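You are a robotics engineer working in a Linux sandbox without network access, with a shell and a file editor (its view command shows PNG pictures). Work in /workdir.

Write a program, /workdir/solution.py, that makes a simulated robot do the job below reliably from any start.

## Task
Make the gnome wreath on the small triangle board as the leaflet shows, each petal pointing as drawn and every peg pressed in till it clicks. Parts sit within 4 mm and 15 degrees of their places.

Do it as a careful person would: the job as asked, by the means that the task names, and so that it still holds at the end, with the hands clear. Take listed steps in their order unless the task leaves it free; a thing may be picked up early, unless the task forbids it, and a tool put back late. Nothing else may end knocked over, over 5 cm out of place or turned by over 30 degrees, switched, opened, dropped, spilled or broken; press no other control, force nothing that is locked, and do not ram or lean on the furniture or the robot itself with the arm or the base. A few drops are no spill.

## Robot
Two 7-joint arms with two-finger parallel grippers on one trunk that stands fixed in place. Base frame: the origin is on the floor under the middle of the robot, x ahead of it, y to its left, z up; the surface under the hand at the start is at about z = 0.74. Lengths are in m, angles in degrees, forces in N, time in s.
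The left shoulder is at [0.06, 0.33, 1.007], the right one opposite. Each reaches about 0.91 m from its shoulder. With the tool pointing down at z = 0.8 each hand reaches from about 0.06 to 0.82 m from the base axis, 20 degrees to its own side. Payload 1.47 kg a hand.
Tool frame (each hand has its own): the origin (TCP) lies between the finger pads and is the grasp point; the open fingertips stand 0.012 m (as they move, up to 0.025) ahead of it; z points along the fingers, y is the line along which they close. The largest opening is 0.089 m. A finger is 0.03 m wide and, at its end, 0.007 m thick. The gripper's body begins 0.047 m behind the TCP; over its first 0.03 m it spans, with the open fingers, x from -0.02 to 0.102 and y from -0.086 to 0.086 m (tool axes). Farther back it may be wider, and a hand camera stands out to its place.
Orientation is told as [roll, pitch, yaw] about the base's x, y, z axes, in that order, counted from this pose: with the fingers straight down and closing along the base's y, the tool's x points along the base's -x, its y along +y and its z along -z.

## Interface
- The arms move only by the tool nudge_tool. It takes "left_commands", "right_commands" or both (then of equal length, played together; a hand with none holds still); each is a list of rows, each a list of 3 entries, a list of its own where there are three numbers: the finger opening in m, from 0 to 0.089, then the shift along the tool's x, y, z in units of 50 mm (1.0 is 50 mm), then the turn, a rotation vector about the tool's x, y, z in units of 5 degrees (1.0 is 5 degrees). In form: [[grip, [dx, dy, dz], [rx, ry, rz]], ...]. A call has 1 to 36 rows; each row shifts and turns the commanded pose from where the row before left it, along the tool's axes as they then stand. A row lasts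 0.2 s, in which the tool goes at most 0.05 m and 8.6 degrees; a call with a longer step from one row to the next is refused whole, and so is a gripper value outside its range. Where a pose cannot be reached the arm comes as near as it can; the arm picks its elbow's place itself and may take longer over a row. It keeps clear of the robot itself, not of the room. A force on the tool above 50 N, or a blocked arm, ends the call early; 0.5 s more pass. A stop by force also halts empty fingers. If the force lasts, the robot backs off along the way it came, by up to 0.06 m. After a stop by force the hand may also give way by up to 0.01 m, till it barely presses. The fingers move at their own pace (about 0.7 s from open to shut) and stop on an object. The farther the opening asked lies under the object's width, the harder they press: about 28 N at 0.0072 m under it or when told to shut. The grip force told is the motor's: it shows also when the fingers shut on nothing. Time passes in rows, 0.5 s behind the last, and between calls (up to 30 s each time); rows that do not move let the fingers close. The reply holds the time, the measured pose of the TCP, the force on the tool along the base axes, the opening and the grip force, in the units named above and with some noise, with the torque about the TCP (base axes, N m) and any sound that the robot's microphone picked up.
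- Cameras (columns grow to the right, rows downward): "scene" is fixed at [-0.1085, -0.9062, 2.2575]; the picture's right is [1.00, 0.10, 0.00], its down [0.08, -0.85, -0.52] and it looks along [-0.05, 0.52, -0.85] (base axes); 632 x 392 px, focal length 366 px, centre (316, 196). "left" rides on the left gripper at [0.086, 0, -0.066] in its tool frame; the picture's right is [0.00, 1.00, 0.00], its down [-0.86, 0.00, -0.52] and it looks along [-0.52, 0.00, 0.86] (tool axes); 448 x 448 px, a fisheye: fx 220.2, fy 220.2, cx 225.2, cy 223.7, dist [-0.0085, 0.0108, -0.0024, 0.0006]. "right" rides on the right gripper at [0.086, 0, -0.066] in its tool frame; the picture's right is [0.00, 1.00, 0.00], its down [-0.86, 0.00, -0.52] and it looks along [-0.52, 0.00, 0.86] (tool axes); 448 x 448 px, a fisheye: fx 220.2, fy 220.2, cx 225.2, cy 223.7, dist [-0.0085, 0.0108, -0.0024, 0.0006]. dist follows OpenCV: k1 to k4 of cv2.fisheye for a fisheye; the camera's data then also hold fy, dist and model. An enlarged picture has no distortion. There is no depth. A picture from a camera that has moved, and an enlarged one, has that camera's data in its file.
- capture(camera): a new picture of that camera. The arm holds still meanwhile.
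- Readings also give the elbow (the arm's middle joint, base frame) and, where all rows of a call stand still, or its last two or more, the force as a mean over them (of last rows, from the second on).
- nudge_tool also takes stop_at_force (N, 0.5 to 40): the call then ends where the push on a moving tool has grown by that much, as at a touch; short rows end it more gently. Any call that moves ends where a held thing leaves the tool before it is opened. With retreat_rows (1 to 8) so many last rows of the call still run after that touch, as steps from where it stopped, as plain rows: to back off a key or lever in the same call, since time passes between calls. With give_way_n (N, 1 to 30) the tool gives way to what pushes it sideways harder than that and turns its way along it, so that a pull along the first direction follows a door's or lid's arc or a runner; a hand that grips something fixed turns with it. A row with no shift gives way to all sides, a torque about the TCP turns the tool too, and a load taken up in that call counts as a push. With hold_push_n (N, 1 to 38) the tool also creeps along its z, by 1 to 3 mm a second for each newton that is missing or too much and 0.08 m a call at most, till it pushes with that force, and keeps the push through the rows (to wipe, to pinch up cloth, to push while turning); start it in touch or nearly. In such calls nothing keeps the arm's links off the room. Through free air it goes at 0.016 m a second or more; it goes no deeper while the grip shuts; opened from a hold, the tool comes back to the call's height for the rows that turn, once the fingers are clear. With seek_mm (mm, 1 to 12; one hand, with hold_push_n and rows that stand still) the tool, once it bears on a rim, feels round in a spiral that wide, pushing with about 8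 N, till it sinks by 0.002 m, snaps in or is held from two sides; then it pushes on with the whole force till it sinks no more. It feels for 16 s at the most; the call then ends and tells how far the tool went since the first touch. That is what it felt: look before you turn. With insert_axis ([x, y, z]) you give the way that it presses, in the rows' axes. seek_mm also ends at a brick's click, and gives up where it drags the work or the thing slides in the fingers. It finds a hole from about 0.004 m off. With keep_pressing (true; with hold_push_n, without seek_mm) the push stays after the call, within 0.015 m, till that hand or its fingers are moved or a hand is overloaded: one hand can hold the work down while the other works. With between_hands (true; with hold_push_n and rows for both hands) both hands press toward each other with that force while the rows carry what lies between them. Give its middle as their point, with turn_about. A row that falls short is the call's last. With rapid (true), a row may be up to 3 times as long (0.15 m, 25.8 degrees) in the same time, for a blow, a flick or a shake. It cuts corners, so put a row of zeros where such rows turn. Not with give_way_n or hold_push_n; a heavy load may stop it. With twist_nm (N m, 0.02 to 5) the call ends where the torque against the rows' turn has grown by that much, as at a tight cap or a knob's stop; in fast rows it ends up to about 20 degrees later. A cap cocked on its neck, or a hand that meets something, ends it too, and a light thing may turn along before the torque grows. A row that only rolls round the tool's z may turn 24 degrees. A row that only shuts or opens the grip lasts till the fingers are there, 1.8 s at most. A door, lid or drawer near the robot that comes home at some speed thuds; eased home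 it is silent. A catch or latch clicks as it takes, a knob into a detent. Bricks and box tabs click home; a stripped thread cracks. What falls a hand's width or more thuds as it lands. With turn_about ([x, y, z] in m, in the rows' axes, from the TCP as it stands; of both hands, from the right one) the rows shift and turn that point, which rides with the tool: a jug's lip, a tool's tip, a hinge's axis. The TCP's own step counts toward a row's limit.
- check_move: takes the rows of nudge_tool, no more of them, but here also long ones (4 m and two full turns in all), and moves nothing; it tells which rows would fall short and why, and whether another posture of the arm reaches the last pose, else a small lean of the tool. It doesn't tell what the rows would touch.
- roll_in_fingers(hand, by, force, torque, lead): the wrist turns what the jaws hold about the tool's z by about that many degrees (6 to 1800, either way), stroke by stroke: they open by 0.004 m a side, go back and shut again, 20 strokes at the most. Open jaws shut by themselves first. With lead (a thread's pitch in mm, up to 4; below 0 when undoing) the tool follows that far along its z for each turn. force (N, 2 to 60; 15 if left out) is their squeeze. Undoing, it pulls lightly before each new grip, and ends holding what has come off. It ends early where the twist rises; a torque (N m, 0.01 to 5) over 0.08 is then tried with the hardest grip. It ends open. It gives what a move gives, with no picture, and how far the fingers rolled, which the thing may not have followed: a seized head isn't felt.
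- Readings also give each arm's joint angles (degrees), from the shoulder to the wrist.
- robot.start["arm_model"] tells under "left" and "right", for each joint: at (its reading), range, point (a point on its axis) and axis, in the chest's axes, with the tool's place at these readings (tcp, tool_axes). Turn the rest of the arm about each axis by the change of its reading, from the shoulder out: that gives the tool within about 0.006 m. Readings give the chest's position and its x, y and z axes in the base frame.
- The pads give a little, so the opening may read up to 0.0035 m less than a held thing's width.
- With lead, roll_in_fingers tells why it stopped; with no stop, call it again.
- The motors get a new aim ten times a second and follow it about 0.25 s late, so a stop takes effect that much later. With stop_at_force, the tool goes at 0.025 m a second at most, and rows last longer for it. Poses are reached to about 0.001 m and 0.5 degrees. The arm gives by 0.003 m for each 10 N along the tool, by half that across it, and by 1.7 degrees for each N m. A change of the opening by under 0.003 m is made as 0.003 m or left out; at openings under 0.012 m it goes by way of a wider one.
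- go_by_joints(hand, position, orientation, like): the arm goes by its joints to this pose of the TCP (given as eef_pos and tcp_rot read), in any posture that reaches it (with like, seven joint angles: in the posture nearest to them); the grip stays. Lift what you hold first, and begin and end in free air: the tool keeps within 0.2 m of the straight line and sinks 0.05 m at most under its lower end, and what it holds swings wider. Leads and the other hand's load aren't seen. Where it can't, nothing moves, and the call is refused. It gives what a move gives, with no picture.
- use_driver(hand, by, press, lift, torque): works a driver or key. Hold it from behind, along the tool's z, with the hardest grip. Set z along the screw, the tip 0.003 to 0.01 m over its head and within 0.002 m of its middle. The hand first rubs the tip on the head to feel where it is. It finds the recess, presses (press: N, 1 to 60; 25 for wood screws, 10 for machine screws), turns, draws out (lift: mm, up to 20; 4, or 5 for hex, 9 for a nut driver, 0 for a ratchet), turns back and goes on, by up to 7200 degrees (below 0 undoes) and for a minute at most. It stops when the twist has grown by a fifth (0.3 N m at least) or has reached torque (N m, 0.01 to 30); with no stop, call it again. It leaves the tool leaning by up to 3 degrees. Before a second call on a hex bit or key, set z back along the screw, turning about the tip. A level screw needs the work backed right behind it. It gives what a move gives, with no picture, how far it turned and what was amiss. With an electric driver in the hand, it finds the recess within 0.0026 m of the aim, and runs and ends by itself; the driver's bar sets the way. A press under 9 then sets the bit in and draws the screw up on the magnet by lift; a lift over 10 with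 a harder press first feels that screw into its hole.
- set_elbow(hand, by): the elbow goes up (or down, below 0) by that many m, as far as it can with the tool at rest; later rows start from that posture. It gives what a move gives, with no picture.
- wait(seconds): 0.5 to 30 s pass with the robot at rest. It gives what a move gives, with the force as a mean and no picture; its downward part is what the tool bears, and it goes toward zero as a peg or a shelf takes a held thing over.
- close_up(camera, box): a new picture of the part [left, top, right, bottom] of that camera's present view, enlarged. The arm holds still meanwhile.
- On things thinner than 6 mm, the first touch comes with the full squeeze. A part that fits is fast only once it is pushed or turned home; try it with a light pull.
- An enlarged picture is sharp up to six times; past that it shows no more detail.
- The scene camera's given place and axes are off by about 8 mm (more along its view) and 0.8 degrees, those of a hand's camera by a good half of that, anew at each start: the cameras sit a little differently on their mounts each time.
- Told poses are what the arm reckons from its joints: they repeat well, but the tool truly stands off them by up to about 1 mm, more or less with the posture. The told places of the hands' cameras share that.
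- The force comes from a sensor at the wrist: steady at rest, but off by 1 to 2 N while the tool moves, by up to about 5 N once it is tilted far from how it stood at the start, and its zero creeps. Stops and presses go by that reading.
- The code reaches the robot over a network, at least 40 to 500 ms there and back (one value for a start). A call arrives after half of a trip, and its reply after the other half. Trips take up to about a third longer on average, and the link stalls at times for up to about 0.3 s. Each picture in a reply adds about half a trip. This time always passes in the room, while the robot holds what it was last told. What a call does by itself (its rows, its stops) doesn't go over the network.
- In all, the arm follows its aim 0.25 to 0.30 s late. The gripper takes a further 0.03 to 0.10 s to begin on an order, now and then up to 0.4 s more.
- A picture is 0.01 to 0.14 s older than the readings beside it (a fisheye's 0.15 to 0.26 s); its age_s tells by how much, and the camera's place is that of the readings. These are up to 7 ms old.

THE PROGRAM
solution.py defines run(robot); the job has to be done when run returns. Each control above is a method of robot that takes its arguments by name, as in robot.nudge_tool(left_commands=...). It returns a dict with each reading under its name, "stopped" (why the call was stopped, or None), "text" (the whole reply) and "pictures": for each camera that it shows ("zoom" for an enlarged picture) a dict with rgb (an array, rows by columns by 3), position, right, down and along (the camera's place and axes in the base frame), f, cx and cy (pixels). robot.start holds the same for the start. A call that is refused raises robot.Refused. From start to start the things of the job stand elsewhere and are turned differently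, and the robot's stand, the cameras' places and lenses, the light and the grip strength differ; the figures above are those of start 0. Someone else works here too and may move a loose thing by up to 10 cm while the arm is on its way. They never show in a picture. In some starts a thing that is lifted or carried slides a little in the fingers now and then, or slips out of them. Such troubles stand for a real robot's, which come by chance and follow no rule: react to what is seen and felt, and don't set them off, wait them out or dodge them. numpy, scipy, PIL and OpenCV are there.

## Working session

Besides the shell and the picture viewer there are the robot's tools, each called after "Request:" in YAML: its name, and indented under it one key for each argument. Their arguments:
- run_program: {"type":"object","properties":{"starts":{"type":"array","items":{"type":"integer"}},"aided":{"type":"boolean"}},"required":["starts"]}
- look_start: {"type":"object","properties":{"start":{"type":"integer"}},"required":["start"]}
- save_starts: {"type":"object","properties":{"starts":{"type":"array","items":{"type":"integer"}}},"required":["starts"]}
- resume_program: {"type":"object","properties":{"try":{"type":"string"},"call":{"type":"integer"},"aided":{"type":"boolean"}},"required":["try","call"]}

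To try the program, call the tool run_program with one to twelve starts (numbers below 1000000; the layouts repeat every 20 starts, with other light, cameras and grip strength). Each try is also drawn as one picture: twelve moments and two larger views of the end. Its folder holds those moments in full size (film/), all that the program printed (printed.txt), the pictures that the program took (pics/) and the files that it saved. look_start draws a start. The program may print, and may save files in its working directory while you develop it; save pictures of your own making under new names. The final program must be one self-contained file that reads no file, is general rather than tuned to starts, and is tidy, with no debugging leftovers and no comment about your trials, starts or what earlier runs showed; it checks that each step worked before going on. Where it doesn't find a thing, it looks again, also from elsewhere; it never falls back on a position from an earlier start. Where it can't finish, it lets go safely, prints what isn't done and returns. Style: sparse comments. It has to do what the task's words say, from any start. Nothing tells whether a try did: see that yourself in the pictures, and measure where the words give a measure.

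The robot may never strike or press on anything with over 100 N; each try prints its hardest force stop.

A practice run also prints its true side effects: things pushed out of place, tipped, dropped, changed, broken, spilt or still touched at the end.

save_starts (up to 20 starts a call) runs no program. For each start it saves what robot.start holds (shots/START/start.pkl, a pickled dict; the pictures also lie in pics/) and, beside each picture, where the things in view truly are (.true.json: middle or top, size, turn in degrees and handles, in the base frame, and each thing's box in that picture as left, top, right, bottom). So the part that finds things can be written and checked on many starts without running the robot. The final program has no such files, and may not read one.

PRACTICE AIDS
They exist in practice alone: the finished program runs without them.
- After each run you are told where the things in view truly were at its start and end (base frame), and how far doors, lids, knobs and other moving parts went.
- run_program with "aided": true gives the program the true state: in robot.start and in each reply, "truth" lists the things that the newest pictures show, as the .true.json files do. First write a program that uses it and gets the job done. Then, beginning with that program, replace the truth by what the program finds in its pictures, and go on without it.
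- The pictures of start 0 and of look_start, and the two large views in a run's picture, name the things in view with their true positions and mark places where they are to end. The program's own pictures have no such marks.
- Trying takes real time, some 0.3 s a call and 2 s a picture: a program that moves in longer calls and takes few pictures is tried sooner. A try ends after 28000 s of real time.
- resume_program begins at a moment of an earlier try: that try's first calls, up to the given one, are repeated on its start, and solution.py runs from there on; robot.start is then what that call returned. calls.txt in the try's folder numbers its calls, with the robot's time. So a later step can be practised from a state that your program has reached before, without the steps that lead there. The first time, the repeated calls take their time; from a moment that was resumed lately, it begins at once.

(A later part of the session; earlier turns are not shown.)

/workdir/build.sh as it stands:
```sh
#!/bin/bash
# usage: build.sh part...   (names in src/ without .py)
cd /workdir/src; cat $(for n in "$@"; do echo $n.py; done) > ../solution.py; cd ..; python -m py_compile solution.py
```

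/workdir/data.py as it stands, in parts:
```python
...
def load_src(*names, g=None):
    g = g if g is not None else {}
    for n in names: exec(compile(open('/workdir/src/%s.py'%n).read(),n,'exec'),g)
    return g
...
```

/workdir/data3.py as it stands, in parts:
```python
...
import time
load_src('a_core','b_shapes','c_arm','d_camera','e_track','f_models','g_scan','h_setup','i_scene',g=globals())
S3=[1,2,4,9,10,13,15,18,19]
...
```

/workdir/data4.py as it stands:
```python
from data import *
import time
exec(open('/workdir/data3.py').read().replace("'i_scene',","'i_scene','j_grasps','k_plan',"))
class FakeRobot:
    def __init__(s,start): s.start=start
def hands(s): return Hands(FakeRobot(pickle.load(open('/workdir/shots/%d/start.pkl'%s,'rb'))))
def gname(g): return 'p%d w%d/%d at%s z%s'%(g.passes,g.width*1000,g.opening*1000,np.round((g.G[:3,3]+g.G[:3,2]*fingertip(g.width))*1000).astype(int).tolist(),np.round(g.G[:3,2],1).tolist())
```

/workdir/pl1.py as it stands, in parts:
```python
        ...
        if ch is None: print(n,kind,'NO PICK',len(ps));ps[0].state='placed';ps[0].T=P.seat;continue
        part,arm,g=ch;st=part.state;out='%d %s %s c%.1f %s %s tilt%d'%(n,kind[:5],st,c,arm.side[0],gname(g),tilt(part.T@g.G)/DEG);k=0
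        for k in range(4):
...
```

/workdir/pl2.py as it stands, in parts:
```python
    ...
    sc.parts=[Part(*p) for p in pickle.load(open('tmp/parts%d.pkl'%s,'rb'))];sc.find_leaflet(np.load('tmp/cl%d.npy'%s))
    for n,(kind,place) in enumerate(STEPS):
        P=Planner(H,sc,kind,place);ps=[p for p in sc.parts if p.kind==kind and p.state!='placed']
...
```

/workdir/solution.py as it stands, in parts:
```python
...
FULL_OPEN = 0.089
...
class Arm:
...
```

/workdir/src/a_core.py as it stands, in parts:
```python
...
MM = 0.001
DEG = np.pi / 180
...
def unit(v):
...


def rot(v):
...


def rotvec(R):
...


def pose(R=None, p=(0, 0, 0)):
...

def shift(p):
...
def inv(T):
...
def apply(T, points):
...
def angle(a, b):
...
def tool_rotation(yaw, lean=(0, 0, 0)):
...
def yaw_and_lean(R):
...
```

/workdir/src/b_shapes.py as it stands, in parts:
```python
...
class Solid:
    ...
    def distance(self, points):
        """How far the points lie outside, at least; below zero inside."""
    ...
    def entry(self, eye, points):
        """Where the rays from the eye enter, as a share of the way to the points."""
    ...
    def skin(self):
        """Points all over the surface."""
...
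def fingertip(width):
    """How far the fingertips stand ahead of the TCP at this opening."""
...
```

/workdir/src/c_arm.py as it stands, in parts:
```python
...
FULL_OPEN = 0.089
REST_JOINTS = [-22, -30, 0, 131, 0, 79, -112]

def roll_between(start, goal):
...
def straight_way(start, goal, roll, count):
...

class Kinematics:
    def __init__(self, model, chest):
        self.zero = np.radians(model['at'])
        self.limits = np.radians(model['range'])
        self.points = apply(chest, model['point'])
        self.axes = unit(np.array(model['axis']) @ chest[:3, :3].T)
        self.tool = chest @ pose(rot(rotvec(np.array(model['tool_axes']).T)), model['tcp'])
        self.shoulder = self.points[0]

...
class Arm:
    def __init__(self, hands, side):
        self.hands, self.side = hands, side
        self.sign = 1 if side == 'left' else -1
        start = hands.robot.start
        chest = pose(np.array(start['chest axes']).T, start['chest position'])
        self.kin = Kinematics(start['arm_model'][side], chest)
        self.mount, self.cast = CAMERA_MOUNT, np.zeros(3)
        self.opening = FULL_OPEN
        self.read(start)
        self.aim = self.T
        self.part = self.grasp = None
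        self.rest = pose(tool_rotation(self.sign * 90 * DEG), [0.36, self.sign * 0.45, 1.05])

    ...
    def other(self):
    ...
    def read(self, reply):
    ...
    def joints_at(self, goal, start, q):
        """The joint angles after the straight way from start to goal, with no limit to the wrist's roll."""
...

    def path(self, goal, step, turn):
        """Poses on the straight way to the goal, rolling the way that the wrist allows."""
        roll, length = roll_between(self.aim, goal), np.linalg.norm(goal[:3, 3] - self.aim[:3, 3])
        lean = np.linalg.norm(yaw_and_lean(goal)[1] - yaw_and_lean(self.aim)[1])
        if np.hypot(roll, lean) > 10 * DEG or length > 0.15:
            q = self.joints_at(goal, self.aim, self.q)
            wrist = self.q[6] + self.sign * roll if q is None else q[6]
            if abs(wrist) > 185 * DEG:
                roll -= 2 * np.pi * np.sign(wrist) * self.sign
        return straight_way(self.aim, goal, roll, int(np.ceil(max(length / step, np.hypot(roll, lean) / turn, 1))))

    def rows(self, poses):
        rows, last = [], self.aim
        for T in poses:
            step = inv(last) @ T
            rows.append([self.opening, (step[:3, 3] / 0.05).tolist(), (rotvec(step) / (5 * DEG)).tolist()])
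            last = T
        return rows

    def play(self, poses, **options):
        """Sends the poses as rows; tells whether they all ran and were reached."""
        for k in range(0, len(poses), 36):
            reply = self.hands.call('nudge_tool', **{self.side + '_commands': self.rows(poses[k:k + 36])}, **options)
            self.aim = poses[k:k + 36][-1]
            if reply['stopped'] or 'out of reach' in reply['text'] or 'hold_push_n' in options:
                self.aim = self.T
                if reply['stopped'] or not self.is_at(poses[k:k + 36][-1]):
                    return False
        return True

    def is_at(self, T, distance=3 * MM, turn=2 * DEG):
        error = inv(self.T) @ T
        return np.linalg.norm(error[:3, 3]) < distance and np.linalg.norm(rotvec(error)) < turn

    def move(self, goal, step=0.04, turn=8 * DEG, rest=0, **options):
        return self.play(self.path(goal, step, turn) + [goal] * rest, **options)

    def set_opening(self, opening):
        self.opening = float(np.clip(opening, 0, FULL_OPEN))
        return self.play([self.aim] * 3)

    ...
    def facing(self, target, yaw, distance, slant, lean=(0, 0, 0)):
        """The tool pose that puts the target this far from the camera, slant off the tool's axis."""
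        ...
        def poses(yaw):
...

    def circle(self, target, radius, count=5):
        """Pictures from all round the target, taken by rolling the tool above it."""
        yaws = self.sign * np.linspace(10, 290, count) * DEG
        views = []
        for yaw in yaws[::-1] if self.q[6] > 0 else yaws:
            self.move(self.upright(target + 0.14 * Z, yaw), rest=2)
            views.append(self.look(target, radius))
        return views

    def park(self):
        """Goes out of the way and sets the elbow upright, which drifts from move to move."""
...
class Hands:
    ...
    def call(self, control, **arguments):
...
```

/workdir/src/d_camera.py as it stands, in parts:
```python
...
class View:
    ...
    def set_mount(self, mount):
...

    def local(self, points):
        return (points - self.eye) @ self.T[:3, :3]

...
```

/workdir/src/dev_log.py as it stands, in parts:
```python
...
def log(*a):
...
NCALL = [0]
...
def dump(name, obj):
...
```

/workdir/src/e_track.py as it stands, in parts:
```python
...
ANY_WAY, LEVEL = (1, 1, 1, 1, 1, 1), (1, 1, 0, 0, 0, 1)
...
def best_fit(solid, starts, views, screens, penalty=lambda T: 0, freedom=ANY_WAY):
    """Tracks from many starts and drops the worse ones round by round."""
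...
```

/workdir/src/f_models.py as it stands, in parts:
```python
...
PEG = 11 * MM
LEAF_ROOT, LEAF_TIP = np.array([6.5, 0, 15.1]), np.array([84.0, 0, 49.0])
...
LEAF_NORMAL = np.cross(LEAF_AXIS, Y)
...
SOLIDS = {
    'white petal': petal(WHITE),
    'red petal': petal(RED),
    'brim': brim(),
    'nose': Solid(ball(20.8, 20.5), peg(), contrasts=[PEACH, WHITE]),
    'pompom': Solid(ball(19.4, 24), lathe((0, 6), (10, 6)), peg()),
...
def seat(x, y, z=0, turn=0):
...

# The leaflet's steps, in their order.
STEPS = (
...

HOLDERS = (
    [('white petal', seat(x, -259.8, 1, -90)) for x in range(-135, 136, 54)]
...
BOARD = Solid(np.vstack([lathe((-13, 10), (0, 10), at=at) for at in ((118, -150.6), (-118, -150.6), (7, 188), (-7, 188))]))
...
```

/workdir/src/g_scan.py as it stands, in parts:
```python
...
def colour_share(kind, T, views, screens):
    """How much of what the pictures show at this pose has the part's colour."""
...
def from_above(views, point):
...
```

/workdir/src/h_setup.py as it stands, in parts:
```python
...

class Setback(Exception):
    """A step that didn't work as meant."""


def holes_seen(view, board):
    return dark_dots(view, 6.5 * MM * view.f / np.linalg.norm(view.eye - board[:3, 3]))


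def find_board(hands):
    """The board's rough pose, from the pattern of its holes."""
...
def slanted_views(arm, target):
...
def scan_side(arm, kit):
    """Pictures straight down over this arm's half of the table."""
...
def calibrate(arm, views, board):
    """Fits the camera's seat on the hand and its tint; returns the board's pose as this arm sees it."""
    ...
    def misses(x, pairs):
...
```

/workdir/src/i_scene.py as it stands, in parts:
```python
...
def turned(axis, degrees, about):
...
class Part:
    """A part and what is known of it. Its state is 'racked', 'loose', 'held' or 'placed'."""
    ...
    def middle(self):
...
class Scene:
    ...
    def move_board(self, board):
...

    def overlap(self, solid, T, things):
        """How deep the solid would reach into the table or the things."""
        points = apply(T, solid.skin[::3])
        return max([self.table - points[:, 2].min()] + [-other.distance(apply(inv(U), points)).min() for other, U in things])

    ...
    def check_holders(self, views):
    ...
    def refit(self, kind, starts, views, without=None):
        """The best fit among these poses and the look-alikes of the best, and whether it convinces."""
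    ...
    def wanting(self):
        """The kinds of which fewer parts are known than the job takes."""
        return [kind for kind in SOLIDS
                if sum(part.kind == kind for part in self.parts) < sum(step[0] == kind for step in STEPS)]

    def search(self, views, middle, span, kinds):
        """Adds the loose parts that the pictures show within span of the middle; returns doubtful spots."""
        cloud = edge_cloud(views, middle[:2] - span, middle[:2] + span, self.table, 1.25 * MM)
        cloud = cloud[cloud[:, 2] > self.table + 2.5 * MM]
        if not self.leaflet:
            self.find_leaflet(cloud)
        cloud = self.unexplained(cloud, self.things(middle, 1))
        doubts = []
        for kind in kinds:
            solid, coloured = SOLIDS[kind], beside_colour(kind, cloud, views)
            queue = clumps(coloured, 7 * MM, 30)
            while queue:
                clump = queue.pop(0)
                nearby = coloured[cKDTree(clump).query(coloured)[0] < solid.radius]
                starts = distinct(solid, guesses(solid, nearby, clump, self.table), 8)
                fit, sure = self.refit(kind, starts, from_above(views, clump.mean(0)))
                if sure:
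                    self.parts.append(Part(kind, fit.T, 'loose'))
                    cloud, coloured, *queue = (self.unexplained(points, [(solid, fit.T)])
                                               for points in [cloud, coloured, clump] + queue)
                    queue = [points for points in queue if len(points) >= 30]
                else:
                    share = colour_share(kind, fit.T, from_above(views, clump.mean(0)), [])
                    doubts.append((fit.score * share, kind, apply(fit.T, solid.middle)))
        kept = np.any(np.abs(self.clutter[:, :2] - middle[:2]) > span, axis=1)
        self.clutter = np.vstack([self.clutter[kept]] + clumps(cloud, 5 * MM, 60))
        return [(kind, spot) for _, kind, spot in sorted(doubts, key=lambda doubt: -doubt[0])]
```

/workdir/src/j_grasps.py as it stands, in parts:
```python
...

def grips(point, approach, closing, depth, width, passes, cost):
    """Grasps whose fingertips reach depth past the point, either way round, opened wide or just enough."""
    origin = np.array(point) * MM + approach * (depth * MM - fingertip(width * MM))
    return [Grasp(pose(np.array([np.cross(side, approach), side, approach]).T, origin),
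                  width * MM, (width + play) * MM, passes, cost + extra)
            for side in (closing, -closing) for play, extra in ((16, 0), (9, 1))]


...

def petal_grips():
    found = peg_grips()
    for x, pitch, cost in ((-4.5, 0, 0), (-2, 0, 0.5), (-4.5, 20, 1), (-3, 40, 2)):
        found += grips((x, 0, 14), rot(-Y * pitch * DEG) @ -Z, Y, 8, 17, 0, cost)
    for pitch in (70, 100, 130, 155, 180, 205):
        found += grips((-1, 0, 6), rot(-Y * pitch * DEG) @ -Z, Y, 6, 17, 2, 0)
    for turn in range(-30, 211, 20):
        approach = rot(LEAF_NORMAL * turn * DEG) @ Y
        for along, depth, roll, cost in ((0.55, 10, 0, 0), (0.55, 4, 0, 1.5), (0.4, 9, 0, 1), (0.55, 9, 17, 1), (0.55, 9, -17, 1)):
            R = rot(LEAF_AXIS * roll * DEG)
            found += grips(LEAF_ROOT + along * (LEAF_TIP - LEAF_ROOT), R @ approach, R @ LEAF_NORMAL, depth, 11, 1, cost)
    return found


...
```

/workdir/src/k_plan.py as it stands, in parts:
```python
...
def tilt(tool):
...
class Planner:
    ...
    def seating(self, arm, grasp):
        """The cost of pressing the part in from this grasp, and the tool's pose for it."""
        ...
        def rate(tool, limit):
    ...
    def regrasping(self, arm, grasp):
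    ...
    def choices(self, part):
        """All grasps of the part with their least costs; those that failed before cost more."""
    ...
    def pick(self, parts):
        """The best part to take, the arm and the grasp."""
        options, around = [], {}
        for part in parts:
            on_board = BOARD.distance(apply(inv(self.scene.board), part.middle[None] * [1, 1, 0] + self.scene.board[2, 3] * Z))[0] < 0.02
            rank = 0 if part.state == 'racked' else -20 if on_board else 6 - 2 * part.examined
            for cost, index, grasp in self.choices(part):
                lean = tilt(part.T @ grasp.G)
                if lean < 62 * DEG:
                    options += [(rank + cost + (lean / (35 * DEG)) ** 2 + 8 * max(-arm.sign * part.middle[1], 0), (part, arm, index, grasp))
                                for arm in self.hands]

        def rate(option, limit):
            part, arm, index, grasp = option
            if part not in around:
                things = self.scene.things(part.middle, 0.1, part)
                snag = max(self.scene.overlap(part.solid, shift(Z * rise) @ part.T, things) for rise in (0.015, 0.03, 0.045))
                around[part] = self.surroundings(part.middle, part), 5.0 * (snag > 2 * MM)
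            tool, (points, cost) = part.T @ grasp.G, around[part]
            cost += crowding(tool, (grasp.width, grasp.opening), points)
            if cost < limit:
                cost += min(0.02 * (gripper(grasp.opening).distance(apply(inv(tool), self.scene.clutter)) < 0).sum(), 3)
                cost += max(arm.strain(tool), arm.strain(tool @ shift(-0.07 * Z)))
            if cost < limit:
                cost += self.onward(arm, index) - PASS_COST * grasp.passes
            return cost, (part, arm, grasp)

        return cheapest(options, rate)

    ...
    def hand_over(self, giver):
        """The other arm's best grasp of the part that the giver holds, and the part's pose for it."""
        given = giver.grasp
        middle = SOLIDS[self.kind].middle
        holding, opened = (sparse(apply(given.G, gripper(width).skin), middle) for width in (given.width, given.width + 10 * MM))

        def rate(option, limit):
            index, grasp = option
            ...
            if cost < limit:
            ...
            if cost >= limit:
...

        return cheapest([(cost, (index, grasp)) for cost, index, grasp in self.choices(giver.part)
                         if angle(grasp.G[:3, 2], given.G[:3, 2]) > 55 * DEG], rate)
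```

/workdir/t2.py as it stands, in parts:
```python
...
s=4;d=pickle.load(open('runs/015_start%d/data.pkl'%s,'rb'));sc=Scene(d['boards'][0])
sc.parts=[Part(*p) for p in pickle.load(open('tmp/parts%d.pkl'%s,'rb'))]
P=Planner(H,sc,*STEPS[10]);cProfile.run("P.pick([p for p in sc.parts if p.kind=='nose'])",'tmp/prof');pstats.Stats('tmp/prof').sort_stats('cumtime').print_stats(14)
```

```bash
cd /workdir && python - <<'E'
def sub(p,*pairs):
    p='/workdir/src/%s.py'%p;s=open(p).read()
    for a,b in zip(pairs[::2],pairs[1::2]):
        if isinstance(a,tuple): i=s.index(a[0]);j=s.index(a[1],i) if a[1] else len(s);s=s[:i]+b+s[j:]
        else:
            assert s.count(a)==1,(p,a,s.count(a));s=s.replace(a,b)
    open(p,'w').write(s)
import inspect
open('/workdir/ed.py','w').write('''def sub(p,*pairs):
    p='/workdir/src/%s.py'%p;s=open(p).read()
    for a,b in zip(pairs[::2],pairs[1::2]):
        if isinstance(a,tuple): i=s.index(a[0]);j=s.index(a[1],i) if a[1] else len(s);s=s[:i]+b+s[j:]
        else:
            assert s.count(a)==1,(p,a,s.count(a));s=s.replace(a,b)
    open(p,'w').write(s)
''')
sub('f_models',("# The leaflet's steps","HOLDERS = ("),'''def row(turn, *spots):
    return [seat(side * x, y, turn=turn) for x, y in spots for side in ((1, -1) if x else (1,))]


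# The leaflet's steps, in their order.
STEPS = [
    ('white petal', row(-90, (0, -146), (44, -134), (88, -121))),
    ('white petal', row(-90, (22, -94), (66, -81))),
    ('brim', [seat(0, 0)]),
    ('nose', [seat(0, -43)]),
    ('white petal', row(-90, (54, -41))),
    ('red petal', row(90, (23, 75))),
    ('red petal', row(90, (0, 35), (46, 35))),
    ('pompom', [seat(0, 182)]),
    ('snowflake', [seat(0, 0, 35)]),
]
PLACES = [(kind, place) for kind, places in STEPS for place in places]

HOLES = np.array([T[:3, 3] for kind, T in PLACES if kind not in ('brim', 'snowflake')] + [X * 0.04, X * -0.04])

''')
sub('i_scene',"sum(step[0] == kind for step in STEPS)","sum(entry[0] == kind for entry in PLACES)",
 "    def overlap(self, solid",'''    def gap_to(self, part, places):
        """How far the part lies from under what will stand at these places."""
        cover = np.vstack([apply(self.board @ place, SOLIDS[kind].skin[::4]) for kind, place in places])
        return cKDTree(cover[:, :2]).query(apply(part.T, part.solid.skin[::4])[:, :2])[0].min()

    def headroom(self, points):
        """The height at which a hand with its load passes over these points."""
        level = self.table + 0.17
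        while any(solid.distance(apply(inv(T), points * [1, 1, 0] + level * Z)).min() < 0.07 for solid, T in self.leaflet):
            level += 0.02
        return level

    def overlap(self, solid''',
 ("                if sure:\n","                    self.parts.append(Part(kind, fit.T, 'loose'))"),'''                spot = apply(fit.T, solid.middle)
                if np.any(np.abs(spot - middle)[:2] > span) or len(from_above(views, spot)) < 3:
                    continue
                if sure:
''',
 ("                    share = colour_share","        kept ="),'''                    doubts.append((fit.score * colour_share(kind, fit.T, from_above(views, spot), []), kind, spot))
''',
 ("                fit, sure = self.refit(kind, starts, from","                spot ="),"                fit, sure = self.refit(kind, starts, from_above(views, clump.mean(0)))\n")
sub('h_setup',("class Setback","def holes_seen"),"")
sub('c_arm',"class Kinematics:",'''class Setback(Exception):
    """A step that didn't work as meant."""


class Kinematics:''',
 "[0.36, self.sign * 0.45, 1.05]","[0.36, self.sign * 0.54, 1.05]",
 "REST_JOINTS = [-22, -30, 0, 131, 0, 79, -112]","REST_JOINTS = [-35, -22, 0, 124, 0, 78, -125]",
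 ("    def path(self","    def rows("),'''    def path(self, start, goal, step=0.04):
        """Poses on the straight way to the goal, rolling the way that the wrist allows."""
        roll, length = roll_between(start, goal), np.linalg.norm(goal[:3, 3] - start[:3, 3])
        lean = np.linalg.norm(yaw_and_lean(goal)[1] - yaw_and_lean(start)[1])
        if np.hypot(roll, lean) > 10 * DEG or length > 0.15:
            q = self.joints_at(goal, self.aim, self.q)
            wrist = self.q[6] + self.sign * roll if q is None else q[6]
            if abs(wrist) > 185 * DEG:
                roll -= 2 * np.pi * np.sign(wrist) * self.sign
        return straight_way(start, goal, roll, int(np.ceil(max(length / step, np.hypot(roll, lean) / (8 * DEG), 1))))

''',
 ("    def play(self","    def is_at("),'''    def play(self, poses, **options):
        """Sends the poses as rows; tells whether they all ran and the last was reached."""
        for k in range(0, len(poses), 36):
            reply = self.hands.call('nudge_tool', **{self.side + '_commands': self.rows(poses[k:k + 36])}, **options)
            self.aim = poses[k:k + 36][-1]
            if reply['stopped'] or 'out of reach' in reply['text'] or 'hold_push_n' in options:
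                self.aim = self.T
            if self.part and self.width < MM:
                raise Setback(f'the {self.part.kind} slipped out')
            if reply['stopped'] or self.aim is self.T and not self.is_at(poses[k:k + 36][-1]):
                return False
        return True

''',
 ("    def move(self","    def set_opening("),'''    def move(self, goal, step=0.04, rest=0, **options):
        return self.play(self.path(self.aim, goal, step) + [goal] * rest, **options)

    def back_off(self, distance):
        return self.move(self.aim @ shift(-distance * Z), step=0.025)

''',
 "    def circle(self, target, radius, count=5):","    def circle(self, target, radius, level, count=5):",
 "self.upright(target + 0.14 * Z, yaw)","self.upright(np.r_[target[:2], level], yaw)")
sub('d_camera',"    def local(self, points):",'''    def relative_to(self, T):
        """Moves the view into this frame."""
        mount = inv(self.tool) @ self.T
        self.tool, self.hands = inv(T) @ self.tool, [(inv(T) @ tool, width) for tool, width in self.hands]
        self.set_mount(mount)
        return self

    def local(self, points):''')
sub('j_grasps',("    for turn in range(-30, 211, 20):","    return found"),'''    for turn in range(-30, 211, 20):
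        for along, depth, cost in ((0.55, 10, 0), (0.55, 4, 1.5), (0.4, 9, 1)):
            found += grips(on_leaf(along), rot(LEAF_NORMAL * turn * DEG) @ Y, LEAF_NORMAL, depth, 11, 1, cost)
    for pitch in (0, -20, 20):
        for face, passes in ((1, 1), (-1, 2)):
            found += grips(on_leaf(0.5), rot(Y * pitch * DEG) @ LEAF_NORMAL * face, Y, 4, 43, passes, 3 + abs(pitch) / 20)
''',"(70, 100, 130, 155, 180, 205)","(70, 100, 130, 155, 180, 205, 225)",
 "def petal_grips():",'''def on_leaf(along):
    return LEAF_ROOT + along * (LEAF_TIP - LEAF_ROOT)


def petal_grips():''',
 "def grips(",'''# Small tilts of a grasp that the closing fingers take out again, with their costs.
SKEWS = list(zip(turned(X, (0, -16, 16), 0.018 * Z), (0, 1.2, 1.2)))


def grips(''')
sub('k_plan',("            on_board =","        def rate(option, limit):\n            part, arm"),'''            rank = 0 if part.state == 'racked' else 6 - 2 * part.examined - 26 * (self.scene.gap_to(part, PLACES) < 0.02)
            for cost, index, grasp in self.choices(part):
                for skew, extra in SKEWS if self.kind not in ('nose', 'pompom') else SKEWS[:1]:
                    tool = part.T @ grasp.G @ skew
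                    for arm in self.hands if tilt(tool) < 62 * DEG else []:
                        across_body = max(-arm.sign * part.middle[1], 0)
                        options.append((rank + cost + extra + (tilt(tool) / (35 * DEG)) ** 2 + across_body * (5 + 30 * across_body),
                                        (part, arm, index, grasp, tool)))

''',"part, arm, index, grasp = option","part, arm, index, grasp, tool = option",
 "tool, (points, cost) = part.T @ grasp.G, around[part]","points, cost = around[part]",
 "return cost, (part, arm, grasp)","return cost, (part, arm, grasp, tool)",
 "The best part to take, the arm and the grasp.","The best part to take, with the arm, the grasp and the tool's pose.",
 "> 55 * DEG]","> 65 * DEG]")
E
cat > src/l_job.py <<'E'


# ---------------------------------------------------------------- the job

class Job:
    def __init__(self, robot):
        self.hands = Hands(robot)
        self.scene = None
        self.doubts = []
        self.done = []

    # ---- moving about

    def travel(self, arm, goal, rest=0):
        """Goes up, across and down to the goal."""
        level = self.scene.headroom(np.linspace(arm.aim[:3, 3], goal[:3, 3], 12))
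        stops = [arm.aim] + [shift(Z * max(level - T[2, 3], 0)) @ T for T in (arm.aim, goal)] + [goal]
        legs = [arm.path(start, end) for start, end in zip(stops, stops[1:]) if not np.allclose(start, end, atol=1e-4)]
        if not arm.play(sum(legs, []) + [goal] * rest):
            raise Setback(f"the {arm.side} hand didn't get where it was sent")

    def make_way(self, arm):
        if not arm.is_at(arm.rest):
            self.travel(arm, arm.rest)
        arm.park()

    def feel_in(self, arm, goal, last):
        """Goes to the goal, the last stretch by touch."""
        arm.move(shift(unit(arm.aim[:3, 3] - goal[:3, 3]) * last) @ goal, step=0.025)
        if not arm.move(goal, step=0.005, stop_at_force=8) and not arm.is_at(goal, 4 * MM, 4 * DEG):
            raise Setback(f'the {arm.side} hand met something on its way in')

    # ---- finding things

    def get_bearings(self):
        board = find_board(self.hands)
        views, boards = [], []
        for arm in self.hands:
            arm.other.park()
            slanted, upright = slanted_views(arm, board[:3, 3]), scan_side(arm, board)
            boards.append(calibrate(arm, slanted + upright, board))
            views += upright
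        self.scene = Scene(pose(boards[0][:3, :3], np.mean(boards, axis=0)[:3, 3]))
        self.take_stock(views)

    def take_stock(self, views):
        scene = self.scene
        scene.parts = [part for part in scene.parts if part.state == 'placed']
        scene.check_holders(views)
        self.doubts = scene.search(views, apply(scene.kit, [0.07, 0, 0]), np.array([0.29, 0.56]), scene.wanting())

    def survey(self):
        views = []
        for arm in self.hands:
            self.make_way(arm.other)
            self.make_way(arm)
            views += scan_side(arm, self.scene.kit)
        self.take_stock(views)

    def circle(self, spot, radius):
        arm = self.hands.left if spot[1] > 0 else self.hands.right
        self.make_way(arm.other)
        level = self.scene.headroom(spot[None])
        self.travel(arm, arm.upright(np.r_[spot[:2], level], arm.sign * (290 if arm.q[6] > 0 else 10) * DEG))
        return arm.circle(spot, radius, level)

    def look_for(self, kind, spot, radius=0.1):
        self.doubts = self.scene.search(self.circle(spot, radius), spot, radius * np.ones(2), [kind])[:1] + self.doubts

    def find(self, kind):
        """Looks closely where such a part may be, else at the whole table again."""
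        for k, (doubted, spot) in enumerate(self.doubts):
            if doubted == kind:
                del self.doubts[:k + 1]
                return self.look_for(kind, spot)
        self.survey()

    def examine(self, part):
        views = self.circle(part.middle, part.solid.radius + 0.03)
        fit, sure = self.scene.refit(part.kind, [part.T], views, part)
        if sure:
            part.T, part.examined = fit.T, True
        else:
            self.scene.parts.remove(part)
            self.look_for(part.kind, part.middle, 0.14)

    def locate_board(self, views):
        scene = self.scene
        screens = [(part.solid, part.T) for part in scene.parts if part.state != 'held']
        fit = track(BOARD, scene.board, views, screens, (8, 5, 3, 2), LEVEL)
        scene.move_board(fit.T)

    # ---- handling parts

    def fetch(self, planner):
        parts = [part for part in self.scene.parts if part.kind == planner.kind and part.state != 'placed']
        if not parts:
            return self.find(planner.kind)
        choice = planner.pick(parts)[1]
        if choice is None:
            raise Setback(f'no grasp fits a {planner.kind}')
        part, arm, grasp, tool = choice
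        if part.state == 'loose' and not part.examined:
            return self.examine(part)
        self.pick(part, arm, grasp, inv(part.T) @ tool)

    def pick(self, part, arm, grasp, G):
        self.make_way(arm.other)
        if abs(arm.q[2]) > 60 * DEG:
            self.make_way(arm)
        part.misses.append(grasp.G)
        arm.opening = grasp.opening
        self.travel(arm, part.T @ G @ shift(-0.07 * Z), rest=2)
        self.last_look(arm, part)
        part.examined = False
        self.feel_in(arm, part.T @ G, 0.03)
        self.grip(arm, part, grasp)
        arm.move(shift(0.02 * Z) @ arm.aim, step=0.005, stop_at_force=15)
        arm.move(shift(0.06 * Z) @ arm.aim, step=0.025)

    def last_look(self, arm, part):
        view, things = arm.look(part.middle, part.solid.radius + 0.02), self.scene.things(part.middle, 0.1, part)
        fit = track(part.solid, part.T, [view], things, freedom=LEVEL)
        if fit.score < 0.25:
            part.state, part.examined = 'loose', False
            raise Setback(f"the {part.kind} isn't where it was")
        part.T = fit.T

    def grip(self, arm, part, grasp):
        arm.set_opening(0)
        if not max(grasp.width - 9 * MM, MM) < arm.width < grasp.width + 5 * MM:
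            arm.set_opening(grasp.opening)
            if part.state != 'held':
                part.state = 'loose'
            raise Setback(f"the fingers didn't close on the {part.kind} as meant")
        arm.part, arm.grasp = part, grasp
        part.state, part.examined = 'held', False
        part.misses.pop()

    def let_go(self, arm):
        arm.part = None
        arm.set_opening(max(arm.width + 13 * MM, 16 * MM))
        arm.back_off(0.06)

    def show(self, holder):
        """The other hand's pictures of the held part from three sides, in the holder's frame."""
        looker, solid = holder.other, holder.part.solid
        shown = [pose(tool_rotation(holder.sign * yaw * DEG, -holder.sign * 55 * DEG * X), MEETING) for yaw in (20, 90, 160)]
        shown = shown[::-1] if holder.q[6] > -20 * DEG else shown
        self.travel(holder, shown[0])
        looker.opening = FULL_OPEN
        self.travel(looker, looker.facing(apply(shown[0], 0.025 * Z), looker.sign * 90 * DEG, 0.17 + solid.radius,
                                          15 * DEG, -looker.sign * 60 * DEG * X), rest=2)
        views = []
        for T in shown:
            if not holder.is_at(T):
                holder.move(T, rest=2)
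            views.append(looker.look(apply(holder.T @ inv(holder.grasp.G), solid.middle), solid.radius + 0.025).relative_to(holder.T))
        self.make_way(looker)
        return views

    def inspect(self, holder):
        """Measures how the part sits in the fingers."""
        part, views = holder.part, self.show(holder)
        fit = best_fit(part.solid, [turn @ inv(holder.grasp.G) for turn in turned(Y, (0, -12, 12), 0.018 * Z)], views, [])
        part.examined = True
        self.adopt(holder, fit)

    def adopt(self, holder, fit):
        if fit.score > 0.3:
            holder.grasp = holder.grasp._replace(G=inv(fit.T))

    def hand_over(self, giver, grasp, T):
        taker, part = giver.other, giver.part
        self.travel(giver, T @ giver.grasp.G, rest=1)
        part.T = giver.T @ inv(giver.grasp.G)
        part.misses.append(grasp.G)
        taker.opening = grasp.opening
        self.travel(taker, part.T @ grasp.G @ shift(-0.17 * Z))
        taker.move(part.T @ grasp.G @ shift(-0.07 * Z), rest=2)
        self.take_look(taker, part)
        try:
            self.feel_in(taker, part.T @ grasp.G, 0.03)
            self.grip(taker, part, grasp)
        except Setback:
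            part.examined = False
            taker.back_off(0.17)
            raise
        self.let_go(giver)
        giver.back_off(0.1)

    def take_look(self, taker, part):
        pass

    def press(self, arm, place, tool):
        scene, part = self.scene, arm.part
        G = inv(scene.board) @ tool
        views = []
        for aside in (0.05, 0):
            self.travel(arm, shift(0.11 * Z) @ scene.board @ G @ shift(aside * Y), rest=2) if aside else arm.move(shift(0.11 * Z) @ scene.board @ G, rest=2)
            views.append(arm.look(apply(scene.board, place[:3, 3] / 2), 0.16))
        self.locate_board(views)
        goal = scene.board @ G
        part.examined = False
        self.feel_in(arm, shift((PEG + 3 * MM) * Z) @ goal, 0.025)
        clicks, down = self.hands.clicks, (-goal[2, :3]).tolist()
        arm.play([arm.aim] * 3, hold_push_n=28, seek_mm=5, insert_axis=down)
        if self.hands.clicks == clicks and arm.T[2, 3] < goal[2, 3] + 7 * MM:
            arm.play([arm.aim] * 3, hold_push_n=38, seek_mm=1, insert_axis=down)
        if self.hands.clicks == clicks:
            raise Setback(f"the {part.kind} didn't click in")
        part.state, part.T = 'placed', goal @ inv(arm.grasp.G)
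        self.let_go(arm)

    def advance(self, kind, place):
        """Takes the next action toward filling this place; tells whether it is filled."""
        planner = Planner(self.hands, self.scene, kind, place)
        holder = next((arm for arm in self.hands if arm.part), None)
        if holder is None:
            self.fetch(planner)
        elif not holder.part.examined:
            self.inspect(holder)
        else:
            cost, tool = planner.seating(holder, holder.grasp)
            if cost <= planner.regrasping(holder, holder.grasp) and tool is not None:
                self.press(holder, place, tool)
                return True
            choice = planner.hand_over(holder)[1]
            if choice is None:
                raise Setback(f'the other hand finds no grasp of the {kind}')
            self.hand_over(holder, *choice)
        return False

    def recover(self):
        for arm in self.hands:
            part = arm.part
            if part and arm.width < MM:
                arm.part = None
                self.scene.parts.remove(part)
                self.doubts.insert(0, (part.kind, np.r_[arm.T[:2, 3], self.scene.table + 0.02]))
        for arm in sorted(self.hands, key=lambda arm: arm.part is not None):
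            if arm.T[2, 3] < self.scene.table + 0.12:
                arm.move(shift(0.08 * Z) @ arm.aim, step=0.02) if arm.part else arm.back_off(0.06)

    def fill(self, kind, place):
        for _ in range(30):
            try:
                if self.advance(kind, place):
                    return True
            except Setback as setback:
                print(f'{setback}; trying again')
                self.recover()
        return False

    def build(self):
        self.get_bearings()
        for kind, places in STEPS:
            places = list(places)
            while places:
                loose = [part for part in self.scene.parts if part.state == 'loose']
                gaps = [min([0.03] + [self.scene.gap_to(part, [(kind, place)]) for part in loose]) for place in places]
                if not self.fill(kind, places.pop(int(np.argmax(gaps)))):
                    return
        for arm in self.hands:
            self.make_way(arm)


def run(robot):
    Job(robot).build()
E
cat > src/dev_job.py <<'E'


import traceback
REC = open('rec.pkl', 'wb')
def rec(tag, **k):
    def plain(o):
        if isinstance(o, View):
            return dict(view=True, png=cv2.imencode('.png', o.rgb)[1], f=o.f, cx=o.centre[0] + .5, cy=o.centre[1] + .5, side=o.side, tool=o.tool, mount=inv(o.tool) @ o.T, hands=o.hands, cast=o.cast)
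        if isinstance(o, Part): return dict(kind=o.kind, T=o.T, state=o.state)
        if isinstance(o, Scene): return dict(kit=o.kit, board=o.board, parts=plain(o.parts), leaflet=[(s.corners, T) for s, T in o.leaflet], clutter=o.clutter)
        if isinstance(o, Grasp): return o._asdict()
        if isinstance(o, dict): return {k: plain(v) for k, v in o.items()}
        if isinstance(o, (list, tuple)): return [plain(v) for v in o]
        return o
    pickle.dump(dict(tag=tag, call=NCALL[0], **plain(k)), REC); REC.flush()
def gname(g): return 'p%d w%d/%d at%s z%s' % (g.passes, g.width*1000, g.opening*1000, np.round((g.G[:3,3]+g.G[:3,2]*fingertip(g.width))*1000).astype(int).tolist(), np.round(g.G[:3,2],1).tolist())
def delta(A, B, at=0 * Z):
    return '%s mm %s deg' % (np.round((apply(B, at) - apply(A, at)) / MM, 1).tolist(), np.round(rotvec(B[:3, :3] @ A[:3, :3].T) / DEG).astype(int).tolist())
SEEN = []
_look = Arm.look
def look(self, *a):
    v = _look(self, *a); SEEN.append(v); del SEEN[:-60]; return v
Arm.look = look
LASTFIT = [None]
_track = track
def track(*a, **k):
    LASTFIT[0] = _track(*a, **k); return LASTFIT[0]
_print = print
def print(*a, **k):
    if 'file' in k: return _print(*a, **k)
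    log('!!', *a); _print('#%d' % NCALL[0], *a)
    SETBACKS[0] += 1
    if SETBACKS[0] > MAXSET: raise KeyboardInterrupt
SETBACKS = [0]; MAXSET = 8
def hook(name, before=None, after=None):
    f = getattr(Job, name)
    def g(self, *a, **k):
        state = before(self, *a, **k) if before else None
        try:
            return f(self, *a, **k)
        finally:
            if after: after(self, state, *a, **k)
    setattr(Job, name, g)
hook('take_stock', None, lambda j, s, views: (rec('stock', views=views, scene=j.scene), log('STOCK', sum(p.state == 'racked' for p in j.scene.parts), len(j.scene.parts), j.scene.wanting(), j.scene.board[:3, 3].round(4), [(k, q.round(2).tolist()) for k, q in j.doubts[:3]])))
hook('fill', lambda j, kind, place: log('=== FILL', kind, (place[:3, 3] / MM).round().tolist()))
hook('examine', lambda j, p: p.T, lambda j, T, p: (rec('examine', views=SEEN[-5:], part=p, before=T, scene=j.scene), log('EXAMINE', p.kind, p.middle.round(3), p.examined, delta(T, p.T))))
hook('look_for', lambda j, *a: len(j.scene.parts), lambda j, n, kind, spot, *a: (rec('lookfor', views=SEEN[-5:], kind=kind, spot=spot, scene=j.scene), log('LOOKFOR', kind, spot.round(3), len(j.scene.parts) - n)))
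hook('pick', lambda j, p, arm, g, G: log('PICK', p.kind, p.state, p.middle.round(3), arm.side, gname(g), 'tilt %d skew %d' % (tilt(p.T @ G) / DEG, angle(G[:3, 2], g.G[:3, 2]) / DEG)))
hook('last_look', lambda j, arm, p: p.T, lambda j, T, arm, p: (rec('last', views=SEEN[-1:], part=p, before=T, scene=j.scene), log('LAST %.2f' % LASTFIT[0].score, delta(T, LASTFIT[0].T))))
hook('adopt', lambda j, h, fit: (rec('inspect', views=SEEN[-3:], kind=h.part.kind, grasp=h.grasp, fit=fit.T, width=h.width), log('INSPECT %.2f w%.1f' % (fit.score, h.width / MM), delta(inv(h.grasp.G), fit.T))))
hook('hand_over', lambda j, giver, g, T: log('HANDOVER from', giver.side, gname(g), 'tilts %d %d' % (tilt(T @ giver.grasp.G) / DEG, tilt(T @ g.G) / DEG)))
hook('take_look', lambda j, taker, p: rec('take', views=[taker.look(p.middle, p.solid.radius + 0.02)], part=p, width=taker.other.width))
hook('locate_board', lambda j, v: j.scene.board, lambda j, T, v: (rec('board', views=v, before=T, scene=j.scene), log('BOARD %.2f' % LASTFIT[0].score, delta(T, j.scene.board))))
hook('press', lambda j, arm, place, tool: log('PRESS', arm.side, 'tilt %d' % (tilt(tool) / DEG), 'goal', tool[:3, 3].round(4)))
_run = run
def run(robot):
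    try:
        _run(robot)
    except KeyboardInterrupt:
        _print('too many setbacks')
    except Exception:
        log(traceback.format_exc()); _print(traceback.format_exc()[-500:])
E
python - <<'E'
from ed import sub
sub('dev_log',"'q', [int(v) for v in r.get(side + '_joint angles', [])], extra or '',","'q', [int(v) for v in r.get(side + '_joint angles', [])], 'e', r.get(side + '_elbow', [0] * 3)[2], extra or '', 'STOP ' + str(r['stopped']) if r.get('stopped') else '', 'SHORT' if 'out of reach' in r['text'] else '',")
E
echo './build.sh a_core b_shapes c_arm d_camera e_track f_models g_scan h_setup i_scene j_grasps k_plan l_job "$@"' > mk.sh; chmod +x mk.sh; ./mk.sh dev_log dev_job
sed -i 's/enumerate(STEPS)/enumerate(PLACES)/; s/part,arm,g=ch;/part,arm,g,tl=ch;/; s/tilt(part.T@g.G)/tilt(tl)/' pl1.py pl2.py; sed -i 's/STEPS\[10\]/PLACES[10]/' t2.py
export OMP_NUM_THREADS=1 OPENBLAS_NUM_THREADS=1; timeout 100 python t2.py | head -1; (timeout 500 python pl1.py 2 9 10 > tmp/oa &  timeout 500 python pl1.py 13 15 18 19 > tmp/ob; wait; cat tmp/oa tmp/ob | cut -c1-200)
```

```text
left [ -35.  -22.    0.  125.    0.   77. -125.]
layout 2
0 white loose c-15.9 r p1 w11/27 at[48, -10, 33] z[-0.2, -1.0, -0.1] tilt11 -> c0.6 p0 w17/33 at[-5, 0, 6] z[0.0, 0.0, -1.0] (68,68) seat0.0 1.8s
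1 white loose c-15.0 r p1 w11/27 at[48, -10, 33] z[-0.2, -1.0, -0.1] tilt11 -> c0.6 p0 w17/33 at[-5, 0, 6] z[0.0, 0.0, -1.0] (68,68) seat0.0 0.4s
12 white loose c13.1 r p1 w6/22 at[0, 0, -2] z[0.0, 0.0, 1.0] tilt26 -> c1.0 p0 w17/33 at[-5, 0, 6] z[0.0, 0.0, -1.0] (90,90) seat0.0 0.6s
16 red p loose c14.0 l p1 w11/27 at[51, 10, 34] z[0.2, 1.0, 0.1] tilt26 -> c7.4 p1 w6/22 at[0, 0, -2] z[0.0, 0.0, 1.0] (68,68) -> c3.0 p0 w17/33 at[-2, 0, 6] z[0.0, 0.0, -1.0] (90,90) seat1.5 1.6s
17 red petal none
2r:0.0 3r:0.0 4r:0.0 5r:0.0 6r:0.3 7r:0.0 8r:0.8 9l:0.0 10l:0.8 11r:1.4 13l:0.0 14l:0.0 15l:2.1 18l:0.5 19l:0.0
layout 9
0 white loose c-15.5 r p1 w11/27 at[48, -10, 33] z[-0.2, -1.0, -0.1] tilt8 -> c0.6 p0 w17/33 at[-5, 0, 6] z[0.0, 0.0, -1.0] (68,68) seat0.0 1.0s
12 white loose c11.3 r p1 w6/22 at[0, 0, -2] z[0.0, 0.0, 1.0] tilt18 -> c1.0 p0 w17/33 at[-5, 0, 6] z[0.0, 0.0, -1.0] (90,90) seat0.0 0.2s
15 red p loose c8.0 l p0 w17/33 at[-2, 0, 6] z[0.0, 0.0, -1.0] tilt4 seat1.5 0.3s
16 red p loose c12.1 l p1 w11/27 at[48, 10, 33] z[-0.2, 1.0, -0.1] tilt10 -> c3.2 p0 w17/33 at[-2, 0, 6] z[0.0, 0.0, -1.0] (68,68) seat1.5 0.8s
17 red p loose c14.4 l p1 w11/27 at[48, 10, 33] z[-0.2, 1.0, -0.1] tilt10 -> c3.4 p0 w17/33 at[-2, 0, 6] z[0.0, 0.0, -1.0] (68,68) seat1.5 1.6s
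1r:0.0 2r:0.1 3r:0.0 4r:0.4 5r:0.2 6r:0.2 7r:0.5 8r:2.2 9l:0.0 10l:1.0 11r:2.3 13l:0.0 14l:0.7 18l:0.8 19l:0.0
layout 10
0 white loose c-14.9 r p1 w11/27 at[48, -10, 33] z[-0.2, -1.0, -0.1] tilt13 -> c0.6 p0 w17/33 at[-5, 0, 6] z[0.0, 0.0, -1.0] (68,68) seat0.0 0.9s
1 white loose c-6.1 r p1 w6/15 at[0, 0, -2] z[0.0, 0.0, 1.0] tilt27 -> c1.0 p0 w17/33 at[-5, 0, 6] z[0.0, 0.0, -1.0] (90,90) seat0.0 0.6s
10 nose loose c11.5 l p1 w41/57 at[-2, -7, 28] z[-0.2, -0.7, 0.7] tilt13 -> c0.8 p0 w41/57 at[0, 0, 11] z[0.0, 0.0, -1.0] (67,67) seat0.5 1.7s
12 white loose c10.1 r p1 w11/27 at[48, -10, 33] z[-0.2, -1.0, -0.1] tilt11 -> c0.6 p0 w17/33 at[-5, 0, 6] z[0.0, 0.0, -1.0] (68,68) seat0.0 0.2s
17 red p loose c9.9 l p0 w17/33 at[-2, 0, 6] z[0.0, 0.0, -1.0] tilt36 seat1.5 0.4s
2r:0.2 3r:0.0 4r:0.8 5r:0.2 6r:0.7 7r:1.3 8r:1.8 9l:0.0 11r:2.3 13l:0.0 14l:0.0 15l:2.4 16l:3.7 18l:0.5 19l:0.0
layout 13
0 white loose c-15.9 r p1 w11/27 at[48, -10, 33] z[-0.2, -1.0, -0.1] tilt11 -> c0.6 p0 w17/33 at[-5, 0, 6] z[0.0, 0.0, -1.0] (68,68) seat0.0 1.7s
11 white loose c11.6 r p1 w6/22 at[0, 0, -2] z[0.0, 0.0, 1.0] tilt22 -> c1.0 p0 w17/33 at[-5, 0, 6] z[0.0, 0.0, -1.0] (90,90) seat0.0 0.5s
12 white loose c12.2 r p1 w6/22 at[0, 0, -2] z[0.0, 0.0, 1.0] tilt6 -> c1.0 p0 w17/33 at[-5, 0, 6] z[0.0, 0.0, -1.0] (90,90) seat0.0 0.2s
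16 red p loose c14.0 l p1 w11/27 at[51, 10, 34] z[0.2, 1.0, 0.1] tilt14 -> c7.1 p1 w6/22 at[0, 0, -2] z[0.0, 0.0, 1.0] (43,43) -> c3.0 p0 w17/33 at[-2, 0, 6] z[0.0, 0.0, -1.0] (90,90) seat1.5 0.9s
17 red p loose c20.4 l p1 w11/20 at[33, 8, 27] z[-0.5, 0.9, -0.2] tilt21 -> c4.6 p0 w17/33 at[-2, 0, 6] z[0.0, 0.0, -1.0] (67,67) seat3.4 1.1s
19 snowf loose c6.0 l p0 w14/30 at[0, 0, 5] z[0.0, 0.0, -1.0] tilt0 seat0.0 0.3s
1r:0.0 2r:0.0 3r:0.0 4r:0.0 5r:0.0 6r:0.0 7r:0.2 8r:0.6 9l:0.0 10l:0.9 13l:0.0 14l:0.0 15l:2.0 18l:0.9
layout 15
0 white loose c-19.4 r p0 w17/33 at[-5, 0, 6] z[0.0, 0.0, -1.0] tilt9 seat0.0 0.7s
1 white loose c-15.0 r p1 w11/27 at[48, -10, 33] z[-0.2, -1.0, -0.1] tilt12 -> c0.6 p0 w17/33 at[-5, 0, 6] z[0.0, 0.0, -1.0] (68,68) seat0.0 0.5s
2 white loose c-9.1 r p1 w11/27 at[48, -10, 33] z[-0.2, -1.0, -0.1] tilt10 -> c0.6 p0 w17/33 at[-5, 0, 6] z[0.0, 0.0, -1.0] (68,68) seat0.0 0.8s
8 white loose c10.1 r p1 w11/27 at[51, -10, 34] z[0.2, -1.0, 0.1] tilt13 -> c3.5 p0 w17/33 at[-2, 0, 6] z[0.3, 0.0, -0.9] (52,52) seat2.3 0.3s
11 white loose c12.0 r p1 w11/20 at[48, -10, 33] z[-0.2, -1.0, -0.1] tilt11 -> c0.6 p0 w17/33 at[-5, 0, 6] z[0.0, 0.0, -1.0] (68,68) seat0.0 0.3s
12 white loose c15.9 r p1 w11/27 at[48, 4, 33] z[-0.2, 1.0, -0.1] tilt17 -> c0.2 p0 w17/33 at[-5, 0, 6] z[0.0, 0.0, -1.0] (50,50) seat0.0 0.5s
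17 red p loose c14.7 l p1 w11/20 at[36, 9, 28] z[-0.2, 1.0, -0.1] tilt11 -> c7.4 p1 w6/22 at[0, 0, -2] z[0.0, 0.0, 1.0] (70,70) -> c3.0 p0 w17/33 at[-2, 0, 6] z[0.0, 0.0, -1.0] (90,90) seat1.5 1.1s
3r:0.0 4r:0.0 5r:0.1 6r:0.0 7r:0.7 9l:0.0 10l:0.9 13l:0.0 14l:0.0 15l:2.0 16l:2.9 18l:0.9 19l:0.0
layout 18
0 white loose c-17.1 r p0 w17/33 at[-5, 0, 6] z[0.0, 0.0, -1.0] tilt33 seat0.0 0.9s
1 white loose c-10.0 r p1 w11/27 at[48, -10, 33] z[-0.2, -1.0, -0.1] tilt10 -> c0.6 p0 w17/33 at[-5, 0, 6] z[0.0, 0.0, -1.0] (68,68) seat0.0 0.6s
11 white loose c21.6 r p0 w17/33 at[-5, 0, 6] z[0.0, 0.0, -1.0] tilt30 seat0.0 0.3s
12 white petal none
17 red p loose c17.1 l p1 w11/27 at[46, 3, 33] z[-0.7, 0.6, -0.3] tilt35 -> c2.7 p0 w17/33 at[-2, 0, 6] z[0.0, 0.0, -1.0] (66,66) seat1.9 0.6s
19 snowf loose c6.0 l p0 w14/30 at[0, 0, 5] z[0.0, 0.0, -1.0] tilt2 seat0.0 0.3s
2r:0.5 3r:0.0 4r:2.0 5r:1.3 6r:1.1 7r:2.2 8r:2.5 9l:0.0 10l:0.9 13l:0.0 14l:0.0 15l:2.4 16l:3.7 18l:0.5
layout 19
0 white loose c-15.7 r p1 w11/27 at[48, -10, 33] z[-0.2, -1.0, -0.1] tilt9 -> c0.8 p0 w17/33 at[-5, 0, 6] z[0.0, 0.0, -1.0] (68,68) seat0.2 0.9s
1 white loose c-12.0 r p1 w11/27 at[48, -10, 33] z[-0.2, -1.0, -0.1] tilt10 -> c3.5 p0 w17/33 at[-2, 0, 6] z[0.3, 0.0, -0.9] (44,44) seat2.5 1.4s
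12 white loose c10.6 r p1 w11/27 at[48, -10, 33] z[-0.2, -1.0, -0.1] tilt6 -> c0.6 p0 w17/33 at[-5, 0, 6] z[0.0, 0.0, -1.0] (68,68) seat0.0 0.2s
17 red p loose c23.5 l p1 w11/27 at[48, 10, 33] z[-0.2, 1.0, -0.1] tilt14 -> c3.2 p0 w17/33 at[-2, 0, 6] z[0.0, 0.0, -1.0] (68,68) seat1.5 0.8s
19 snowf loose c11.0 l p1 w6/22 at[0, 0, -2] z[0.0, 0.0, 1.0] tilt1 -> c1.0 p0 w14/30 at[0, 0, 5] z[0.0, 0.0, -1.0] (90,90) seat0.0 0.8s
2r:0.0 3r:0.0 4r:0.0 5r:0.0 6r:0.0 7r:0.0 8r:0.0 9l:0.0 10l:0.5 11r:0.0 13l:0.0 14l:0.0 15l:2.0 16l:3.8 18l:0.5
```

```bash
cd /workdir && python - <<'E'
from ed import sub
sub('j_grasps',"LEAF_NORMAL, depth, 11, 1, cost)","LEAF_NORMAL, depth, 11, 1,\n                           cost + 2 * (abs(turn - 90) > 100))")
E
python - <<'E'
from data4 import *
print([(t,np.round(rot(LEAF_NORMAL*t*DEG)@Y,2).tolist()) for t in (-30,-10,10,90,190,210)],LEAF_NORMAL)
E
./mk.sh dev_log dev_job; python -m pyflakes solution.py 2>/dev/null | head
```

```text
[(-30, [0.46, 0.87, 0.2]), (-10, [0.16, 0.98, 0.07]), (10, [-0.16, 0.98, -0.07]), (90, [-0.92, 0.0, -0.4]), (190, [0.16, -0.98, 0.07]), (210, [0.46, -0.87, 0.2])] [-0.40075682  0.          0.91618446]
```

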